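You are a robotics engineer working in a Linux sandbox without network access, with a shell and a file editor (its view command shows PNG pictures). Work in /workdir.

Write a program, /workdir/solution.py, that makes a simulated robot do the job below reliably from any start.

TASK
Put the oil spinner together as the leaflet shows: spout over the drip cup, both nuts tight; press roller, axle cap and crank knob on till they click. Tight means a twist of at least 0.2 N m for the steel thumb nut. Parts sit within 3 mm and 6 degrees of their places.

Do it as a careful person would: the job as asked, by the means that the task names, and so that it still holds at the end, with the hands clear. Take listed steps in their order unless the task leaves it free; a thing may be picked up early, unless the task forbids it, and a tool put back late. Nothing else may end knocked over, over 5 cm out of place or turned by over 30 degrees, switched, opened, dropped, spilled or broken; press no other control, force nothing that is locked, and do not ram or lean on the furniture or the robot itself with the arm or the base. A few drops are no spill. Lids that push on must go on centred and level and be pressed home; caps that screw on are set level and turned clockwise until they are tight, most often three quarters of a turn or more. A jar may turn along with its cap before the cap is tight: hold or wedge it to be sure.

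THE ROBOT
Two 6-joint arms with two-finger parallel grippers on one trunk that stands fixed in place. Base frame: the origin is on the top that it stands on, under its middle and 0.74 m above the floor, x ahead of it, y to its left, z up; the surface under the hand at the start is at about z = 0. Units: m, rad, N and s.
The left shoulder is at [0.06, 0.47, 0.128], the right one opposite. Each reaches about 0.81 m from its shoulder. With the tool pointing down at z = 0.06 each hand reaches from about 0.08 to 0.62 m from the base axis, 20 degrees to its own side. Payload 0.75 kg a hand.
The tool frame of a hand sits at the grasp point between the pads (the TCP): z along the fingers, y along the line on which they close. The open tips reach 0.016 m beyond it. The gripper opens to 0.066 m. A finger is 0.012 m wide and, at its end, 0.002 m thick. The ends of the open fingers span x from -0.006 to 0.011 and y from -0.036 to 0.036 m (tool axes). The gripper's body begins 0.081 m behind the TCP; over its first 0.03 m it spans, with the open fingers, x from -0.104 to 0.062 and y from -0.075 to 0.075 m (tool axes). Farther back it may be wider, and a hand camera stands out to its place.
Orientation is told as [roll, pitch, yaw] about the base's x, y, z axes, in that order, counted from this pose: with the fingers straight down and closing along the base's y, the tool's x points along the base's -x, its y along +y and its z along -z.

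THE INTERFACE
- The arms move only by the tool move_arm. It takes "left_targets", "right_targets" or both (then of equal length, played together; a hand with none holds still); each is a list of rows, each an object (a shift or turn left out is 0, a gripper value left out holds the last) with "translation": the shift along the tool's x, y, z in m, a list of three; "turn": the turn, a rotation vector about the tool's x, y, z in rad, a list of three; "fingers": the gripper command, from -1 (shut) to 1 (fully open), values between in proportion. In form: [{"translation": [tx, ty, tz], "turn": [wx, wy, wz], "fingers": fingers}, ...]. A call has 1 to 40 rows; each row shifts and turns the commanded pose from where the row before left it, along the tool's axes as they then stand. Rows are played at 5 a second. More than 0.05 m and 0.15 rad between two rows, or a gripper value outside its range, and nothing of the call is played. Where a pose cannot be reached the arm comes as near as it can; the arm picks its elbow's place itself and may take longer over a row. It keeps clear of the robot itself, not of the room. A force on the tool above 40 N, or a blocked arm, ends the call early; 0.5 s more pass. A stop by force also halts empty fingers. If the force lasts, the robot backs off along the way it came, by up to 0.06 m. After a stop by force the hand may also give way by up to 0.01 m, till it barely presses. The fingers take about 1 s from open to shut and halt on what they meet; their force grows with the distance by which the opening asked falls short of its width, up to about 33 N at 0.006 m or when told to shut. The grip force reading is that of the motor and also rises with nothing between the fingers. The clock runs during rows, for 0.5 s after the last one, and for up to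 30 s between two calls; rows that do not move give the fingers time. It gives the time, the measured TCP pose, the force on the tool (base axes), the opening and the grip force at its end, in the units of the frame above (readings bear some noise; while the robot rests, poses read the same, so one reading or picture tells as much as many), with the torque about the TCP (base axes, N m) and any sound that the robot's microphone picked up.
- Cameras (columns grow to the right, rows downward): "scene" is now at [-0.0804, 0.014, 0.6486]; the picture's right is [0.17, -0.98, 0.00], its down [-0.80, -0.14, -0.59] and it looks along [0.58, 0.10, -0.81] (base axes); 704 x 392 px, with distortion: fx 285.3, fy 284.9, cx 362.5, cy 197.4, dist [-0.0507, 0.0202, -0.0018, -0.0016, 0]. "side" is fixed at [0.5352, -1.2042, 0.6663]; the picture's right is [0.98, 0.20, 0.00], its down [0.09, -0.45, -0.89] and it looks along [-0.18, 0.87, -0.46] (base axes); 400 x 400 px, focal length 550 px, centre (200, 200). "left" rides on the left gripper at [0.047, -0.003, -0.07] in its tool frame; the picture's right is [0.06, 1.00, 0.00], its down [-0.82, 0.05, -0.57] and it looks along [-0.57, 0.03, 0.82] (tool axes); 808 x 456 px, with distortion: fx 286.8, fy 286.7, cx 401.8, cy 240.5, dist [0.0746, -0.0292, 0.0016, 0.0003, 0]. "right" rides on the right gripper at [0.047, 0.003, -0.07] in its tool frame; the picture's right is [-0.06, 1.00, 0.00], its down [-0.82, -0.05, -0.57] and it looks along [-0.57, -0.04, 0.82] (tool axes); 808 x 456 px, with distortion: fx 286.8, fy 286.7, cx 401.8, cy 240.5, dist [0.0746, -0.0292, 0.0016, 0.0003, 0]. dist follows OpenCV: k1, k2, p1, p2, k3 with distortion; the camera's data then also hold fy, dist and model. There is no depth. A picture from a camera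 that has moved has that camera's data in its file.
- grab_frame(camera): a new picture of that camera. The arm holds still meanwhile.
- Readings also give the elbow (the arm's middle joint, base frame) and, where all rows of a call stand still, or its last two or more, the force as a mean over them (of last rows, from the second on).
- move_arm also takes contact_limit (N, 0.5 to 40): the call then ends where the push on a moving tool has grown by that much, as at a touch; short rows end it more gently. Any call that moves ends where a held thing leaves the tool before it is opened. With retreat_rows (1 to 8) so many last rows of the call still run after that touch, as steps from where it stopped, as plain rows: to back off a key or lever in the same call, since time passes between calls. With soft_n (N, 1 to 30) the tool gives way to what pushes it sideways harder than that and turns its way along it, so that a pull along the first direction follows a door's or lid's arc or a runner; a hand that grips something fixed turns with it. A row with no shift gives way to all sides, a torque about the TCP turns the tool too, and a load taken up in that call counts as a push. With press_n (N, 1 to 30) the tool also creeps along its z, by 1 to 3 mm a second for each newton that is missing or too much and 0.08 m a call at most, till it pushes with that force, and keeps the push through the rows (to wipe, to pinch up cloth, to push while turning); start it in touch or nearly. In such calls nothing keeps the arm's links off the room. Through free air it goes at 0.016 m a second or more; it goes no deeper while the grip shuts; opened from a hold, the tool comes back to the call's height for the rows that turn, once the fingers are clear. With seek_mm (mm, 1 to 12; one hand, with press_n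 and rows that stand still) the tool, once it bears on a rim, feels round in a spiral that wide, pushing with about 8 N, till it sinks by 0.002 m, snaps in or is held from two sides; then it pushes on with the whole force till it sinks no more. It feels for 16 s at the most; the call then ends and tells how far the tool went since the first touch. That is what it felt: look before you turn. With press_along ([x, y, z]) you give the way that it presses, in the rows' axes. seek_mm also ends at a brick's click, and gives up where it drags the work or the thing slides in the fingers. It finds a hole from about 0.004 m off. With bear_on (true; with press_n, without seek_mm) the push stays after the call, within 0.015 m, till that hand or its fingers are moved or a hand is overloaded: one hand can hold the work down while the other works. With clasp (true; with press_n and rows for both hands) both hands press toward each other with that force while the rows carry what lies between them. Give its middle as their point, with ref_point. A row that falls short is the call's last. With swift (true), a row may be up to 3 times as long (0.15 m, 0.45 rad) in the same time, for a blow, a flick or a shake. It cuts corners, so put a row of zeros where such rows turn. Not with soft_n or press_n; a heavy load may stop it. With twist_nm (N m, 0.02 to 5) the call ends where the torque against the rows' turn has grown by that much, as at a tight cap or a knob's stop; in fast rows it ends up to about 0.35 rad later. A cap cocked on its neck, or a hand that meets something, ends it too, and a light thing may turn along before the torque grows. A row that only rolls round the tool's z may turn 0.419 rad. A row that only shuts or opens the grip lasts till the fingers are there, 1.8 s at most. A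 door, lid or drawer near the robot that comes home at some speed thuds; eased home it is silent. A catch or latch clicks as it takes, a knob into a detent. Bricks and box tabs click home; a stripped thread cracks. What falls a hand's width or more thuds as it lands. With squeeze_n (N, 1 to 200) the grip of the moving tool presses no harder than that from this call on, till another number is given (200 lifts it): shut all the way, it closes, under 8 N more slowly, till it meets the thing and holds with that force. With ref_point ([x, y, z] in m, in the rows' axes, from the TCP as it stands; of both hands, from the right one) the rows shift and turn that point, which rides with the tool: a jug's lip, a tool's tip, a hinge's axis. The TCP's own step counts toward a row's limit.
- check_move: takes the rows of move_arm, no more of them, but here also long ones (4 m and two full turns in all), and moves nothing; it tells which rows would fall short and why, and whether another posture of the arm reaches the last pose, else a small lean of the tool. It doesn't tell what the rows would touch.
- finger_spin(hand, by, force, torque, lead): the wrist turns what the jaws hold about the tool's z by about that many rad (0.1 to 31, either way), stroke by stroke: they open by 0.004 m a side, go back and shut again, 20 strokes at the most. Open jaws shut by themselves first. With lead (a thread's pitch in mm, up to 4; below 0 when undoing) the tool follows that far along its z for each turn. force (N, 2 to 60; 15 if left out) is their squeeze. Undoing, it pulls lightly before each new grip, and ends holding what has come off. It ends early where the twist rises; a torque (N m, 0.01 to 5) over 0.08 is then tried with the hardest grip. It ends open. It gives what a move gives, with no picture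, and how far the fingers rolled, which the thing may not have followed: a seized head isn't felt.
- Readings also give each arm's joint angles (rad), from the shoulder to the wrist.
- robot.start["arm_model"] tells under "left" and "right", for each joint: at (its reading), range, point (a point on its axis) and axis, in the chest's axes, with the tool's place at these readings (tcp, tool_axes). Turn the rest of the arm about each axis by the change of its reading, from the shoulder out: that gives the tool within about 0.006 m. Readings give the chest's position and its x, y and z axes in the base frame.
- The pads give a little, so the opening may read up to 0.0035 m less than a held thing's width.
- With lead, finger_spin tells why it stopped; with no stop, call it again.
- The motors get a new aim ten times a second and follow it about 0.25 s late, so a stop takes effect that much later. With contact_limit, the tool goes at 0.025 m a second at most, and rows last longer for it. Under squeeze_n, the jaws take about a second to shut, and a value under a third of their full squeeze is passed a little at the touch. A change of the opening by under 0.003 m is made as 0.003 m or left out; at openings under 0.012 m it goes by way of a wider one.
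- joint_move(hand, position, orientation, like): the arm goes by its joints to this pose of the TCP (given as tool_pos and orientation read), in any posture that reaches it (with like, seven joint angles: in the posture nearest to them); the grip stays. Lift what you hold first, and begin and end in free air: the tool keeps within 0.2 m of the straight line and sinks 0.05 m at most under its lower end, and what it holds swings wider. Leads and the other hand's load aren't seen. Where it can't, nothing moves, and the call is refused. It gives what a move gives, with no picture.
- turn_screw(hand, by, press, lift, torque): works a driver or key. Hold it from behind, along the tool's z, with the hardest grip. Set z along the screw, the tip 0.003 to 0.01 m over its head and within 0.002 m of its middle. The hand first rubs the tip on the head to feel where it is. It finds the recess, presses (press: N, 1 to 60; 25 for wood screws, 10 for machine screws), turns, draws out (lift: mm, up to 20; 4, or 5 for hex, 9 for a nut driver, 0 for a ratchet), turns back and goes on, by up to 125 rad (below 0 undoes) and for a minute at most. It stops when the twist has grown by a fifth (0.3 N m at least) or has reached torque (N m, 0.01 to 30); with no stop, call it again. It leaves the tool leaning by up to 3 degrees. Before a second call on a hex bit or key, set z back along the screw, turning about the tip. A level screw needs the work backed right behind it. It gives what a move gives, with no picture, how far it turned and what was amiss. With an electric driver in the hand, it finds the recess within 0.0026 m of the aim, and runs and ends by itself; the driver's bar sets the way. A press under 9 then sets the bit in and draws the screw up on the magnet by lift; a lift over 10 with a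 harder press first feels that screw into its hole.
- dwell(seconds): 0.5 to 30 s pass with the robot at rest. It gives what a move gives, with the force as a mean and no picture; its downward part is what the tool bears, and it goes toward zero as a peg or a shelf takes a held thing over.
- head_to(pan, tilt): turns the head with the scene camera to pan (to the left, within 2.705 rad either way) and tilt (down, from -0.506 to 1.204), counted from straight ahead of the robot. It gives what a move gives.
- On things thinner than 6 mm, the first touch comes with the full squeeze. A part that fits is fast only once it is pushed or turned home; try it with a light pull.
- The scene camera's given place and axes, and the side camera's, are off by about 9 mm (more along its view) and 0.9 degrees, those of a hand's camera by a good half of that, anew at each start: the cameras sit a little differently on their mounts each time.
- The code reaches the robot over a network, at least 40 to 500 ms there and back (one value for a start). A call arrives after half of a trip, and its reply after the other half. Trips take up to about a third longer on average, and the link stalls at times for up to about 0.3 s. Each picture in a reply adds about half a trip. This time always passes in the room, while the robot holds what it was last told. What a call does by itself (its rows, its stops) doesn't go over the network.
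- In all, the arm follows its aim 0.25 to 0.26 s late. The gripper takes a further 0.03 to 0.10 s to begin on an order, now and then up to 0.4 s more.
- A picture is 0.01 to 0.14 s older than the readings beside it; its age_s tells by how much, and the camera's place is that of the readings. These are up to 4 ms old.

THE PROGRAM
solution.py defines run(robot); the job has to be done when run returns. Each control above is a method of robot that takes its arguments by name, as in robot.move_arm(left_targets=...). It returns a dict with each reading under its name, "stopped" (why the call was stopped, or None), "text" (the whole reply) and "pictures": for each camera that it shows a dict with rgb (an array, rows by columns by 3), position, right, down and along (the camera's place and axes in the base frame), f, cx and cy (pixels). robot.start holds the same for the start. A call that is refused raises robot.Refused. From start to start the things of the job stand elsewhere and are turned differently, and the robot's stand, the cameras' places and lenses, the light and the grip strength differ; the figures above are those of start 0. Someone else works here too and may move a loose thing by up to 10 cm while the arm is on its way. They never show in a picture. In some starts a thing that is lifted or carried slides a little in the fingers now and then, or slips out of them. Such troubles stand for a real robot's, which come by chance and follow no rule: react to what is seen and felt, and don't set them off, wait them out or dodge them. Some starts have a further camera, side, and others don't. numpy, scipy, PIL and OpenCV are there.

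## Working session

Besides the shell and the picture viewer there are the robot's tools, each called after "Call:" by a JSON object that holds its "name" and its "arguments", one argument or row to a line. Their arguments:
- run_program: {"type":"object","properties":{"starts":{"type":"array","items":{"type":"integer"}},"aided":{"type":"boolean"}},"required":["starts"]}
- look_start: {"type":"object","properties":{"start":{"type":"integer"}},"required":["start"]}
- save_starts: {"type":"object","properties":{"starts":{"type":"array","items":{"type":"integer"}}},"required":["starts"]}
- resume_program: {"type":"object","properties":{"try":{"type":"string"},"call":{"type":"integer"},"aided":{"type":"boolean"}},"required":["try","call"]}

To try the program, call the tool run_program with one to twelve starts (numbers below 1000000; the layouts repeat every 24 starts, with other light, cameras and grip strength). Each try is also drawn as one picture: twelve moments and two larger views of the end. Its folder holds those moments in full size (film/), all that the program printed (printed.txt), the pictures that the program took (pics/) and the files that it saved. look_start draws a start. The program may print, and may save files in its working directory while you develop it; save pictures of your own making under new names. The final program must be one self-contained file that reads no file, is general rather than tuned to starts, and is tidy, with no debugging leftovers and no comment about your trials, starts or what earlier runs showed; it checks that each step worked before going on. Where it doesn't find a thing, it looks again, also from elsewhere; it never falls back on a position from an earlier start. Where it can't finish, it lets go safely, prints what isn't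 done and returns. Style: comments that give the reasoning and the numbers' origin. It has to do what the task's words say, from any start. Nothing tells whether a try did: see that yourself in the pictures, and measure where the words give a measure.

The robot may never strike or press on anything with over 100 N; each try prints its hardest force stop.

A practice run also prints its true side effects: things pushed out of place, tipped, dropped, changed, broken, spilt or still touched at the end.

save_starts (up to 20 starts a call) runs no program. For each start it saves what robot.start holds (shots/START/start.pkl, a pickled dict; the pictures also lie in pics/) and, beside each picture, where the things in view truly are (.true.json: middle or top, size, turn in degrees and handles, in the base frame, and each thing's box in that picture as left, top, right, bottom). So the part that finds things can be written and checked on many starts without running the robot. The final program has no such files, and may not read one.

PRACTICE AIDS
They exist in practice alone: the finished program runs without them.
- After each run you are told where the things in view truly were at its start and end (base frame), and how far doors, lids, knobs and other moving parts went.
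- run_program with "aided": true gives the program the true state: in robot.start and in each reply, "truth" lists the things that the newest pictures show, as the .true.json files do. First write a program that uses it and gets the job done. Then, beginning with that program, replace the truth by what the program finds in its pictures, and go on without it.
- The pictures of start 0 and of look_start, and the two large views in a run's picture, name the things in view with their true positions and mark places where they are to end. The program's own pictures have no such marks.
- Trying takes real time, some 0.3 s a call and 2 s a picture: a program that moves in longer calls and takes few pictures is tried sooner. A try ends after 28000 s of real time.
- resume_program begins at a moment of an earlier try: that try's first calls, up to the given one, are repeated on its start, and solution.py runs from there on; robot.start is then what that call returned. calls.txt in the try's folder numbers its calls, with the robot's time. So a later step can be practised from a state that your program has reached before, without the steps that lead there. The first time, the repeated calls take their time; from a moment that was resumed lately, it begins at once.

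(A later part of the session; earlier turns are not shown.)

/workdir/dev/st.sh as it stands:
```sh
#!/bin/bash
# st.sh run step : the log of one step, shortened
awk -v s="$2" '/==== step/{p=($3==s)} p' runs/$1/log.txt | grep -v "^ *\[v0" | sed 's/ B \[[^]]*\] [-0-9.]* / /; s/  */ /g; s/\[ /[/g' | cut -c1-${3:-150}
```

Call:
{"name": "run_program", "arguments": {
  "starts": [10],
  "aided": true
}}

```text
start 10: the program ran to its end; ended at 223 s after 128 calls; force stops 0; side effects: none; picture: runs/042_start10/film.png
truly, at the start (base frame, m): spinner base middle [0.382, -0.017, 0.084], turned 2.0 degrees; drip cup middle [0.093, -0.211, 0.014], turned 156.0 degrees; bearing bush middle [0.606, -0.294, 0.005], turned 151.0 degrees; spinner drum middle [0.482, 0.322, 0.04], turned -172.0 degrees; spinner basket middle [0.281, 0.261, 0.048], turned 141.0 degrees; spinner lid middle [0.272, 0.487, 0.011], turned 49.0 degrees; spacer sleeve middle [0.502, -0.34, 0.02], turned 131.0 degrees; spacer sleeve middle [0.154, -0.146, 0.02], turned -170.0 degrees; bridge bar middle [0.533, -0.4, 0.021], turned -175.0 degrees; hand wheel middle [0.395, -0.242, 0.013], turned -9.0 degrees; steel thumb nut middle [0.314, -0.34, 0.007], turned -125.0 degrees; steel thumb nut middle [0.248, -0.472, 0.007], turned -95.0 degrees; drive roller middle [0.205, -0.194, 0.009], turned 7.0 degrees; axle cap middle [0.215, -0.129, 0.007], turned -28.0 degrees; crank knob middle [0.607, 0.421, 0.009], turned -127.0 degrees; oil spinner leaflet middle [0.634, -0.01, 0.133], turned -90.0 degrees
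truly, at the end (base frame, m): spinner base middle [0.382, -0.017, 0.084], turned 2.0 degrees; drip cup middle [0.093, -0.211, 0.014], turned 156.0 degrees; bearing bush middle [0.606, -0.294, 0.005], turned 151.0 degrees; spinner drum middle [0.482, 0.322, 0.04], turned -172.0 degrees; spinner basket middle [0.281, 0.261, 0.048], turned 141.0 degrees; spinner lid middle [0.272, 0.487, 0.011], turned 49.0 degrees; spacer sleeve middle [0.502, -0.34, 0.02], turned 131.0 degrees; spacer sleeve middle [0.154, -0.146, 0.02], turned -170.0 degrees; bridge bar middle [0.533, -0.4, 0.021], turned -175.0 degrees; hand wheel middle [0.395, -0.242, 0.013], turned -9.0 degrees; steel thumb nut middle [0.314, -0.34, 0.007], turned -125.0 degrees; steel thumb nut middle [0.248, -0.472, 0.007], turned -95.0 degrees; drive roller middle [0.205, -0.194, 0.009], turned 7.0 degrees; axle cap middle [0.215, -0.129, 0.007], turned -28.0 degrees; oil spinner leaflet middle [0.634, -0.01, 0.133], turned -90.0 degrees
4  1.05 44.62] aim-read [-0.85  1.25 18.75] [-0.07  0.13 -0.11  0.07  0.33 -0.04] [10.8, -10.5, 6.7]
up60 [-1.13  1.21 58.31] aim-read [ 1.91 -0.64  9.29] [-0.07  0.13 -0.11  0.07  0.33 -0.04] [-17.0, 16.5, -9.1]
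down [ 0.03  1.94 -4.  ] aim-read [ 1.17 -0.96  6.31] [-0.07  0.13 -0.11  0.07  0.33 -0.04] [1.1, -2.5, 6.1]
settled [0.05 0.46 0.54] aim-read [-0.33  0.41 23.42] [-0.11  0.1   0.09 -0.01  0.09 -0.02] [5.5, -12.3, 0.0]
stopped in row 4 (left hand): the torque grew by the amount asked; the commanded pose is now the measured one
stop [-0.04  0.07  1.64] aim-read [0. 0. 0.] [-0.11  0.1   0.09 -0.01  0.09 -0.02] [6.1, -14.1, 10.4]
open [0.06 0.17 1.25] aim-read [-0.1 -0.1  0.4] [-0.11  0.1   0.09 -0.01  0.09 -0.02] [3.6, -11.0, 4.6]
dwell [-0.05  0.27  1.05] aim-read [ 0.  -0.2  0.6] [-0.11  0.1   0.09 -0.01  0.09 -0.02] [2.5, -8.8, 3.8]
up30 [-1.27 -0.61 37.38] aim-read [-0.87 -1.18 -2.2 ] [-0.11  0.1   0.09 -0.01  0.09 -0.02] [-5.8, 14.1, -7.1]
down [-1.21 -0.05 10.79] aim-read [  1.25   0.24 -10.17] [-0.11  0.1   0.09 -0.01  0.09 -0.02] [1.4, -2.9, 5.9]
take [-1.35  1.11 40.67] aim-read [-0.33  0.74 13.36] [-0.11  0.1   0.09 -0.01  0.09 -0.02] [1.4, -3.7, 0.8]
up60 [-0.29  1.2  58.62] aim-read [ 0.4  -1.39  6.45] [-0.11  0.1   0.09 -0.01  0.09 -0.02] [-9.3, 20.6, -10.4]
down [-0.45  1.55 -1.17] aim-read [ 0.17  0.84 22.5 ] [-0.11  0.1   0.09 -0.01  0.09 -0.02] [8.1, -19.9, 4.9]
settled [ 0.15  0.25 -0.43] aim-read [-0.71 -1.84 13.73] [ 0.04  0.26 -0.4  -0.13  0.33  0.07] [-1.4, 3.0, -2.5]
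stopped in row 5 (left hand): the torque grew by the amount asked; the commanded pose is now the measured one
stop [ 0.25 -0.14 -0.36] aim-read [0. 0. 0.] [ 0.04  0.26 -0.4  -0.13  0.33  0.07] [5.7, -13.2, 9.8]
open [ 0.45 -0.25 -1.16] aim-read [-0.2  0.1  0.8] [ 0.04  0.26 -0.4  -0.13  0.33  0.07] [4.3, -10.3, 5.0]
dwell [ 0.45 -0.15 -1.36] aim-read [-0.2  0.   1. ] [ 0.04  0.26 -0.4  -0.13  0.33  0.07] [3.4, -8.5, 4.8]
up30 [-0.15  0.   39.76] aim-read [-0.22 -1.77 -3.47] [ 0.04  0.26 -0.4  -0.13  0.33  0.07] [-6.9, 16.6, -7.3]
down [ 0.6   0.33 10.38] aim-read [ 0.66 -0.64 -8.64] [ 0.04  0.26 -0.4  -0.13  0.33  0.07] [0.1, -2.9, 5.5]
take [-0.96 -0.1  39.28] aim-read [-0.55  1.39 15.99] [ 0.04  0.26 -0.4  -0.13  0.33  0.07] [6.5, -15.3, 6.4]
up60 [-0.59  0.61 59.54] aim-read [ 1.74 -0.85  6.59] [ 0.04  0.26 -0.4  -0.13  0.33  0.07] [-10.2, 19.2, -10.8]
down [ 0.36  0.85 -0.24] aim-read [ 0.55  1.11 22.77] [ 0.04  0.26 -0.4  -0.13  0.33  0.07] [9.1, -20.3, 4.4]
```

```bash
cd /workdir; cat runs/042_start10/printed.txt | cut -c1-170
```

```text
settled [-0.07 -0.41 -0.06] aim-read [ 0.31  1.37 18.97] [-0.08  0.17 -0.34  0.01  0.42 -0.08] [4.6, -5.1, 1.8]
None
stop [ 1.72  1.98 -0.41] aim-read [ 1.48 -1.75  9.14] [-0.08  0.17 -0.34  0.01  0.42 -0.08] [-16.1, 13.7, 1.2]
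open [ 1.21  2.57 -0.01] aim-read [ 1.98 -2.35  8.74] [-0.08  0.17 -0.34  0.01  0.42 -0.08] [-12.7, 9.5, -6.0]
dwell [1.41 2.47 0.39] aim-read [ 1.78 -2.25  8.34] [-0.08  0.17 -0.34  0.01  0.42 -0.08] [-10.7, 8.5, -4.8]
up30 [-1.37  0.11 27.31] aim-read [ 0.6  -2.47 11.26] [-0.08  0.17 -0.34  0.01  0.42 -0.08] [-14.9, 16.4, -6.9]
down [-0.88  0.75 -2.2 ] aim-read [ 0.39  1.51 32.36] [-0.08  0.17 -0.34  0.01  0.42 -0.08] [16.4, -16.9, 3.9]
take [-0.36  0.42 26.7 ] aim-read [-0.53  0.7  20.51] [-0.08  0.17 -0.34  0.01  0.42 -0.08] [10.2, -11.6, 5.2]
up60 [-0.04  0.4  58.68] aim-read [ 0.7  -0.23  9.76] [-0.08  0.17 -0.34  0.01  0.42 -0.08] [-17.1, 16.4, -8.6]
down [-0.99  0.45  0.11] aim-read [ 0.06  1.39 30.05] [-0.08  0.17 -0.34  0.01  0.42 -0.08] [15.5, -17.4, 4.2]
settled [ 0.23  0.17 -0.77] aim-read [-1.16  0.1  18.71] [-0.07  0.13 -0.11  0.07  0.33 -0.04] [9.0, -10.0, 3.1]
stopped in row 3 (left hand): the torque grew by the amount asked; the commanded pose is now the measured one
stop [ 0.86  0.91 -1.31] aim-read [0. 0. 0.] [-0.07  0.13 -0.11  0.07  0.33 -0.04] [1.1, 0.2, 2.5]
open [ 0.87  1.1  -5.32] aim-read [ 0.  -0.2  4. ] [-0.07  0.13 -0.11  0.07  0.33 -0.04] [10.4, -10.4, 4.1]
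dwell [ 0.77  1.1  -5.42] aim-read [ 0.1 -0.2  4.1] [-0.07  0.13 -0.11  0.07  0.33 -0.04] [8.6, -9.4, 4.4]
up30 [-1.54  1.35 44.42] aim-read [ 0.83 -3.1  -6.73] [-0.07  0.13 -0.11  0.07  0.33 -0.04] [-13.5, 16.5, -7.9]
down [-1.06  0.76 11.62] aim-read [ 1.84 -0.08 -9.31] [-0.07  0.13 -0.11  0.07  0.33 -0.04] [3.1, -3.6, 5.2]
take [-0.84  1.05 44.62] aim-read [-0.85  1.25 18.75] [-0.07  0.13 -0.11  0.07  0.33 -0.04] [10.8, -10.5, 6.7]
up60 [-1.13  1.21 58.31] aim-read [ 1.91 -0.64  9.29] [-0.07  0.13 -0.11  0.07  0.33 -0.04] [-17.0, 16.5, -9.1]
down [ 0.03  1.94 -4.  ] aim-read [ 1.17 -0.96  6.31] [-0.07  0.13 -0.11  0.07  0.33 -0.04] [1.1, -2.5, 6.1]
settled [0.05 0.46 0.54] aim-read [-0.33  0.41 23.42] [-0.11  0.1   0.09 -0.01  0.09 -0.02] [5.5, -12.3, 0.0]
stopped in row 4 (left hand): the torque grew by the amount asked; the commanded pose is now the measured one
stop [-0.04  0.07  1.64] aim-read [0. 0. 0.] [-0.11  0.1   0.09 -0.01  0.09 -0.02] [6.1, -14.1, 10.4]
open [0.06 0.17 1.25] aim-read [-0.1 -0.1  0.4] [-0.11  0.1   0.09 -0.01  0.09 -0.02] [3.6, -11.0, 4.6]
dwell [-0.05  0.27  1.05] aim-read [ 0.  -0.2  0.6] [-0.11  0.1   0.09 -0.01  0.09 -0.02] [2.5, -8.8, 3.8]
up30 [-1.27 -0.61 37.38] aim-read [-0.87 -1.18 -2.2 ] [-0.11  0.1   0.09 -0.01  0.09 -0.02] [-5.8, 14.1, -7.1]
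down [-1.21 -0.05 10.79] aim-read [  1.25   0.24 -10.17] [-0.11  0.1   0.09 -0.01  0.09 -0.02] [1.4, -2.9, 5.9]
take [-1.35  1.11 40.67] aim-read [-0.33  0.74 13.36] [-0.11  0.1   0.09 -0.01  0.09 -0.02] [1.4, -3.7, 0.8]
up60 [-0.29  1.2  58.62] aim-read [ 0.4  -1.39  6.45] [-0.11  0.1   0.09 -0.01  0.09 -0.02] [-9.3, 20.6, -10.4]
down [-0.45  1.55 -1.17] aim-read [ 0.17  0.84 22.5 ] [-0.11  0.1   0.09 -0.01  0.09 -0.02] [8.1, -19.9, 4.9]
settled [ 0.15  0.25 -0.43] aim-read [-0.71 -1.84 13.73] [ 0.04  0.26 -0.4  -0.13  0.33  0.07] [-1.4, 3.0, -2.5]
stopped in row 5 (left hand): the torque grew by the amount asked; the commanded pose is now the measured one
stop [ 0.25 -0.14 -0.36] aim-read [0. 0. 0.] [ 0.04  0.26 -0.4  -0.13  0.33  0.07] [5.7, -13.2, 9.8]
open [ 0.45 -0.25 -1.16] aim-read [-0.2  0.1  0.8] [ 0.04  0.26 -0.4  -0.13  0.33  0.07] [4.3, -10.3, 5.0]
dwell [ 0.45 -0.15 -1.36] aim-read [-0.2  0.   1. ] [ 0.04  0.26 -0.4  -0.13  0.33  0.07] [3.4, -8.5, 4.8]
up30 [-0.15  0.   39.76] aim-read [-0.22 -1.77 -3.47] [ 0.04  0.26 -0.4  -0.13  0.33  0.07] [-6.9, 16.6, -7.3]
down [ 0.6   0.33 10.38] aim-read [ 0.66 -0.64 -8.64] [ 0.04  0.26 -0.4  -0.13  0.33  0.07] [0.1, -2.9, 5.5]
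take [-0.96 -0.1  39.28] aim-read [-0.55  1.39 15.99] [ 0.04  0.26 -0.4  -0.13  0.33  0.07] [6.5, -15.3, 6.4]
up60 [-0.59  0.61 59.54] aim-read [ 1.74 -0.85  6.59] [ 0.04  0.26 -0.4  -0.13  0.33  0.07] [-10.2, 19.2, -10.8]
down [ 0.36  0.85 -0.24] aim-read [ 0.55  1.11 22.77] [ 0.04  0.26 -0.4  -0.13  0.33  0.07] [9.1, -20.3, 4.4]
```

```bash
cd /workdir; for r in 040_start10 040_start5 040_start9 040_start7 040_start2 040_start8; do for s in 8 9; do echo "$r $s $(dev/st.sh $r $s 200 | grep -E '^move' | tail -1) $(dev/st.sh $r $s 200 | grep -E '^gripped' | tail -1)"; dev/st.sh $r $s 200 | grep -E "wring|regrip" | awk '/regrip/{match($0,/\] [0-9.]+/); o=substr($0,RSTART+2,RLENGTH-2); if(line!="")print line; line=""; pre="   ["o"]"} /wring/{if(line=="")line=pre; line=line" "$3"/"$NF} END{if(line!="")print line}'; done; done
```

```text
040_start10 8 move thumb nut left True 0.00 gripped thumb nut 24.10 22.00
   [24.50] 0.29/24.50
040_start10 9 move thumb nut left True 37.00 gripped thumb nut 24.80 22.10
   [24.80] 0.22/25.20 0.07/25.20 0.03/24.80 -0.11/24.50 0.06/24.50 0.15/24.50 0.21/24.50 0.09/24.80
   [25.20] 0.10/25.20 0.08/24.80 -0.19/24.50 -0.03/24.50 0.15/24.50 0.13/24.50 0.03/24.80 0.05/25.20
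   [24.50] 0.03/24.80 0.04/25.20 -0.04/24.80 -0.06/24.80 -0.06/24.50 0.11/24.50 0.15/24.50 0.08/24.80
   [24.50] 0.18/24.80 0.12/25.20 0.08/25.20 -0.01/24.80 -0.09/24.50 0.08/24.50 0.17/24.50 0.10/24.80
   [24.50] 0.11/24.80 0.06/25.20 0.06/25.20 -0.06/24.80 -0.12/24.50 0.03/24.50 0.15/24.50 0.11/24.80
   [24.50] 0.26/24.80 0.14/24.80
   [24.50] 0.25/24.50 0.19/24.80
   [24.80] 0.07/25.20 0.06/25.20 -0.03/24.80 -0.02/24.50 0.08/24.10 0.19/24.50 0.25/24.80 0.01/24.80
040_start5 8 move thumb nut left True 0.00 gripped thumb nut 24.60 30.20
   [24.20] 0.27/24.20 0.31/24.60
040_start5 9 move thumb nut right True 37.00 gripped thumb nut 24.60 30.30
   [24.20] 0.10/24.20 0.25/24.20 0.33/24.20
040_start9 8 move thumb nut left True -0.00 gripped thumb nut 24.70 26.80
   [24.30] 0.30/24.30
040_start9 9 move thumb nut right True 45.00 gripped thumb nut 24.70 26.80
   [23.90] 0.04/24.30 -0.06/13.30 -0.17/0.00 -0.15/0.00 -0.12/0.00 -0.22/0.00 -0.14/0.00 -0.15/0.00
   [24.30] 0.20/24.30 0.13/24.70 0.13/24.70 0.06/25.10 -0.01/24.70 -0.04/24.30 0.00/24.30 0.12/24.30
   [23.90] 0.18/23.90 -0.11/0.00 -0.20/0.00 -0.14/0.00 -0.16/0.00 -0.19/0.00 -0.17/0.00 -0.14/0.00
   [24.30] -0.01/24.70 -0.03/24.70 -0.03/24.70 -0.12/24.30 0.05/24.30 0.06/24.30 0.15/24.30 0.07/24.30
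   [24.30] 0.05/24.30 0.12/24.30 0.09/24.70 0.05/24.70 0.05/25.10 -0.19/24.70 -0.14/24.70 -0.07/24.30
   [24.30] 0.18/24.30 0.22/24.30 0.23/24.70 0.16/24.70 0.07/25.10 -0.12/24.70 -0.10/24.30 0.00/24.30
   [24.30] 0.07/24.30 0.09/24.30 0.10/24.30 0.03/24.70 0.09/24.30 0.07/23.90 0.08/23.90 0.16/23.90
   [24.30] -0.09/24.30 0.03/24.30 0.05/24.30 0.02/24.30 0.07/23.60 -0.16/0.00 -0.10/0.00 -0.12/0.00
   [24.70] -0.08/24.30 -0.03/24.30 0.17/24.30 0.08/24.70 0.04/24.70 -0.15/25.10 -0.09/24.70 -0.18/24.30
   [24.30] 0.05/24.30 0.13/24.30 0.06/24.70 0.25/24.70 0.14/25.10
040_start7 8 move thumb nut right True -0.00 gripped thumb nut 24.80 33.30
   [24.30] 0.17/24.30 0.26/24.30 0.30/24.30
040_start7 9 move thumb nut left True -0.00 gripped thumb nut 24.20 33.10
   [24.30] 0.30/24.30
040_start2 8 move thumb nut left True -0.00 gripped thumb nut 24.80 32.80
   [24.30] 0.29/24.30
040_start2 9 move thumb nut right True -0.00 gripped thumb nut 24.10 33.30
   [24.30] 0.16/24.20 0.32/24.40
040_start8 8 move thumb nut left True -0.00 gripped thumb nut 24.40 33.20
   [24.40] 0.26/24.40 0.35/24.40
040_start8 9 move thumb nut right True -0.00 gripped thumb nut 24.10 33.10
   [24.40] 0.28/24.40 0.33/24.40
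```

```bash
cd /workdir; grep -h "^fallen" runs/0[34]*/log.txt | cut -c1-80 | sort | uniq | head -40; dev/st.sh 040_start7 3 170 | grep -v "^ rest" | head -40; dev/st.sh 040_start5 4 170 | head -24;  dev/st.sh 040_start0 0 170 | head -30
```

```text
fallen axle cap 0.51 [0.54 0.2  0.01] 90.00 False
fallen axle cap 0.54 [0.54 0.2  0.01] 90.00 False
fallen axle cap 0.56 [0.54 0.2  0.01] 0.00 False
fallen axle cap 0.58 [0.54 0.02 0.01] 77.52 True
fallen axle cap 0.58 [0.54 0.11 0.01] 90.00 False
fallen axle cap 0.60 [0.54 0.11 0.01] 90.00 False
fallen basket 0.78 [0.19 0.31 0.05] 0.00 False
fallen basket 0.79 [0.24 0.27 0.05] 0.00 False
fallen basket 0.88 [0.3  0.26 0.05] 0.00 False
fallen bearing bush 0.59 [ 0.34 -0.04  0.02] 0.00 False
fallen bearing bush 0.79 [ 0.15 -0.01  0.01] 0.00 False
fallen bearing bush 0.85 [ 0.35 -0.06  0.  ] 0.00 False
fallen drip cup 0.64 [0.2  0.02 0.02] 82.15 True
fallen drip cup 0.67 [ 0.09 -0.24  0.02] 82.09 True
fallen drip cup 0.68 [ 0.23 -0.1   0.01] 3.21 True
fallen drip cup 0.68 [ 0.34 -0.01  0.04] 82.47 True
fallen drip cup 0.69 [ 0.33 -0.01  0.04] 81.61 True
fallen drum 0.40 [ 0.47 -0.02  0.08] 66.75 True
fallen drum 0.41 [0.58 0.   0.07] 90.00 False
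fallen drum 0.45 [ 0.59 -0.1   0.07] 88.68 False
fallen drum 0.49 [ 0.59 -0.03  0.07] 90.00 False
fallen hand wheel 0.82 [ 0.37 -0.18  0.01] 0.00 False
fallen spacer sleeve 0.93 [0.14 0.16 0.01] 90.00 False
fallen thumb nut 0.50 [ 0.53 -0.04  0.02] 90.00 False
fallen thumb nut 0.55 [ 0.54 -0.08  0.01] 106.00 True
fallen thumb nut 0.56 [ 0.47 -0.04  0.17] 2.49 True
fallen thumb nut 0.61 [ 0.54 -0.03  0.01] 105.10 True
fallen thumb nut 0.75 [0.14 0.06 0.01] 0.00 False
fallen thumb nut 0.77 [ 0.35 -0.21  0.01] 180.00 False
==== step 3 call 128 time 267.10 cpu 45.93
chain basket 0.41 [('left', np.int64(5))]
move basket left True 8.00
measure basket 0.84 [-0.61 0.06 1.77]
measure basket 0.75 [0.07 -0.13 0.15]
gripped basket 7.00 33.10
 T [286. 66. 48.] tilt 0 yaw -262.00 [0.0, 0.096] inhand err [1.13 0.86 -2.09]
grip basket 0.92 221 [-0.02 0.09 0.02 -0.01 0.02 -0.11] free 0.92 [-0. 0.02 -0. -0.02 -0. 0. ]
 >> 137 move_arm stopped in row 6 (left hand): the held thing left the tool
MISHAP stopped in row 6 (left hand): the held thing left the tool; the commanded pose is now the measured one 
spot 0.66 0.66
base 0.65 625 [0.05 -0.05 -0.15 -0.11] 0.26
dumped hunt 160
 TRUE spinner basket [187. 313. 48.] tilt 0 [0.0, 0.096]
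fallen basket 0.78 [0.19 0.31 0.05] 0.00 False
chain basket 0.46 [('left', np.int64(4))]
move basket left True -0.00
measure basket 0.03 [7.18 -4.31 0.06]
MISHAP the basket is no longer where it was 
spot 0.66 0.66
base 0.64 619 [0.05 -0.07 -0.25 -0.15] 0.35
dumped hunt 184
 TRUE spinner basket [245. 267. 48.] tilt 0 [0.0, 0.096]
fallen basket 0.79 [0.24 0.27 0.05] 0.00 False
chain basket 0.41 [('left', np.int64(5))]
move basket left True 8.00
measure basket 0.86 [0.23 0.48 0.6 ]
measure basket 0.75 [-0.15 -0.37 0.15]
gripped basket 7.00 33.00
 T [238. 9. 48.] tilt 0 yaw -259.00 [0.0, 0.096] inhand err [1.04 0.61 -1.94]
grip basket 0.89 217 [-0.04 0.06 0.03 0.21 -0.04 0.05] free 0.90 [-0.04 0.01 0.01 -0. -0.04 0. ]
 T [1. 0. 190.] tilt 0 yaw 71.00 [0.142, 0.238] inhand err [-0.66 0.43 -1.63]
slip? basket 0.85 0.15 [0.01 -0.13 -0.01 0.04 0.05 0.04] 7.00 votes 215 0 0 0
base 0.90 10 [-0.01 0.16 -0.15 0.01] 0.24
 drift 0.90 10 [0.14 0.14 0.03]
 off [0.13 0.21 -0.05 0.51 0.63 67.48]
 T [-0. 0. 190.] tilt 0 yaw 71.00 [0.142, 0.238] inhand err [-0.65 -0.57 -1.63]
spot 0.55 0.55
 T [-0. 0. 153.] tilt 0 yaw 71.00 [0.104, 0.201] inhand err [-0.27 -0.42 -1.31]
slip? basket 0.84 0.09 [0.02 -0.03 -0.01 -0.01 0.04 0.05] 7.00 votes 215 0 0 0
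==== step 4 call 153 time 291.20 cpu 45.33
chain lid 2.08 [('left', np.int64(3))]
move lid left True -10.00
measure lid 0.68 [0.06 2.09 -0.33]
measure lid 0.53 [-0.43 -0.26 0.3 ]
gripped lid 28.90 29.60
 T [-169.8 384.59 11. ] tilt 0 yaw 143.00 [0.0, 0.021] inhand err [2.09 1.22 0.39]
grip lid 0.58 194 [0.06 -0.01 0.06 -0.19 -0.22 -0.17] free 0.54 [0.49 0.24 0.07 0.26 0.07 -0.53]
 T [5.2 0.27 200. ] tilt 24 yaw 64.00 [0.15, 0.251] inhand err [0.73 -1.4 -0.98]
slip? lid 0.54 11.42 [-1.44 -12.09 -0.52 -0.03 0.09 0.31] 28.90 votes 196 89 8 41
SLIPPED
MISHAP the lid has turned in the fingers 
 T [-92.94 211.44 67. ] tilt 13 yaw 100.00 [0.035, 0.099] inhand err [2.22 0.08 -0.47]
slip? lid 0.54 2.35 [-1.59 0.19 -0.63 0.17 0.06 -0.23] 28.90 votes 199 3 1 0
measure lid 0.65 [3.57 2.29 -0.03]
spot 0.59 0.59
base 0.82 486 [0.11 0.22 -0.01 0.1 ] 0.31
chain lid 0.29 [('left', np.int64(4))]
move lid left True -0.00
measure lid 0.57 [-0.34 0.29 0.29]
measure lid 0.51 [-0.2 0.16 0.27]
gripped lid 28.90 30.00
 T [-90.21 215.62 11. ] tilt 0 yaw 103.00 [0.0, 0.021] inhand err [1.44 -0.13 -0.17]
grip lid 0.59 190 [0.11 -0.04 -0. -0.19 -0.19 0.03] free 0.59 [0.31 -0.91 0. 0.01 0.06 0.01]
==== step 0 call 68 time 115.00 cpu 28.50
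chain bearing bush 3.40 [('right', np.int64(7))]
move bearing bush right True 22.00
measure bearing bush 0.62 [-0.32 0.25 0.05]
measure bearing bush 0.50 [0.03 -0.06 0.02]
gripped bearing bush 20.40 33.00
 T [255.43 -291.07 5. ] tilt 0 yaw 170.00 [0.0, 0.01] inhand err [-0.02 0.72 -0.06]
grip bearing bush 0.62 120 [-0. -0.01 0. 0.17 0.01 0.17] free 0.66 [-0.46 -3.41 0.17 0.01 0.01 -0.29]
 T [-0.6 -0.95 125. ] tilt 0 yaw 101.00 [0.12, 0.13] inhand err [-0.4 0.43 0.6 ]
slip? bearing bush 0.70 1.66 [0.93 5.41 -0.41 0.3 0.05 -1.69] 20.40 votes 123 24 12 8
base 0.84 311 [0.15 -0.21 0.08 0.64] 0.43
 drift 0.84 311 [-0.02 0.16 0.77]
 off [-0.15 -0.2 0.29 -0.81 0.02 53.42]
 T [0.5 2.01 111. ] tilt 0 yaw 101.00 [0.106, 0.116] inhand err [0.27 0.38 0.98]
slip? bearing bush 0.66 2.11 [0.69 7.29 -0.33 -0.28 -0.02 0.65] 20.40 votes 123 45 29 8
base 0.82 303 [0.2 0.08 -0.38 0.44] 0.79
 drift 0.82 303 [-0.47 -0.14 0.54]
 off [0.02 0.01 0.05 1. 1.74 39.03]
settled 0.63 3.35
in -2.77 [0.87 -0.04 0.56 -0.15 2.61 32.23] [5.2, 6.8, 14.7]
in2 -2.97 [0.37 0.25 0.05 0.12 2.67 32.03] [-12.6, -24.5, 2.4]
BLOCKED
 T [-1.57 0.08 114. ] tilt 11 yaw 103.00 [0.106, 0.121] inhand err [-0.43 -0.15 1.49]
slip? bearing bush 0.62 5.49 [0.89 18. -0.61 -0.5 -0.02 -0.01] 20.40 votes 123 70 7 24
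SLIPPED
MISHAP the bearing bush has turned in the fingers 
 T [-150.1 -155.83 61. ] tilt 10 yaw 147.00 [0.053, 0.068] inhand err [0.43 0.5 0.42]
 wide 0.49 0.50 [0.21 -8.53 -0.16 1.41 -0.01 -1.39]
slip? bearing bush 0.49 4.02 [0.28 -8.92 -0.18 1.25 -0.03 -1. ] 20.40 votes 126 62 2 17
SLIPPED
```

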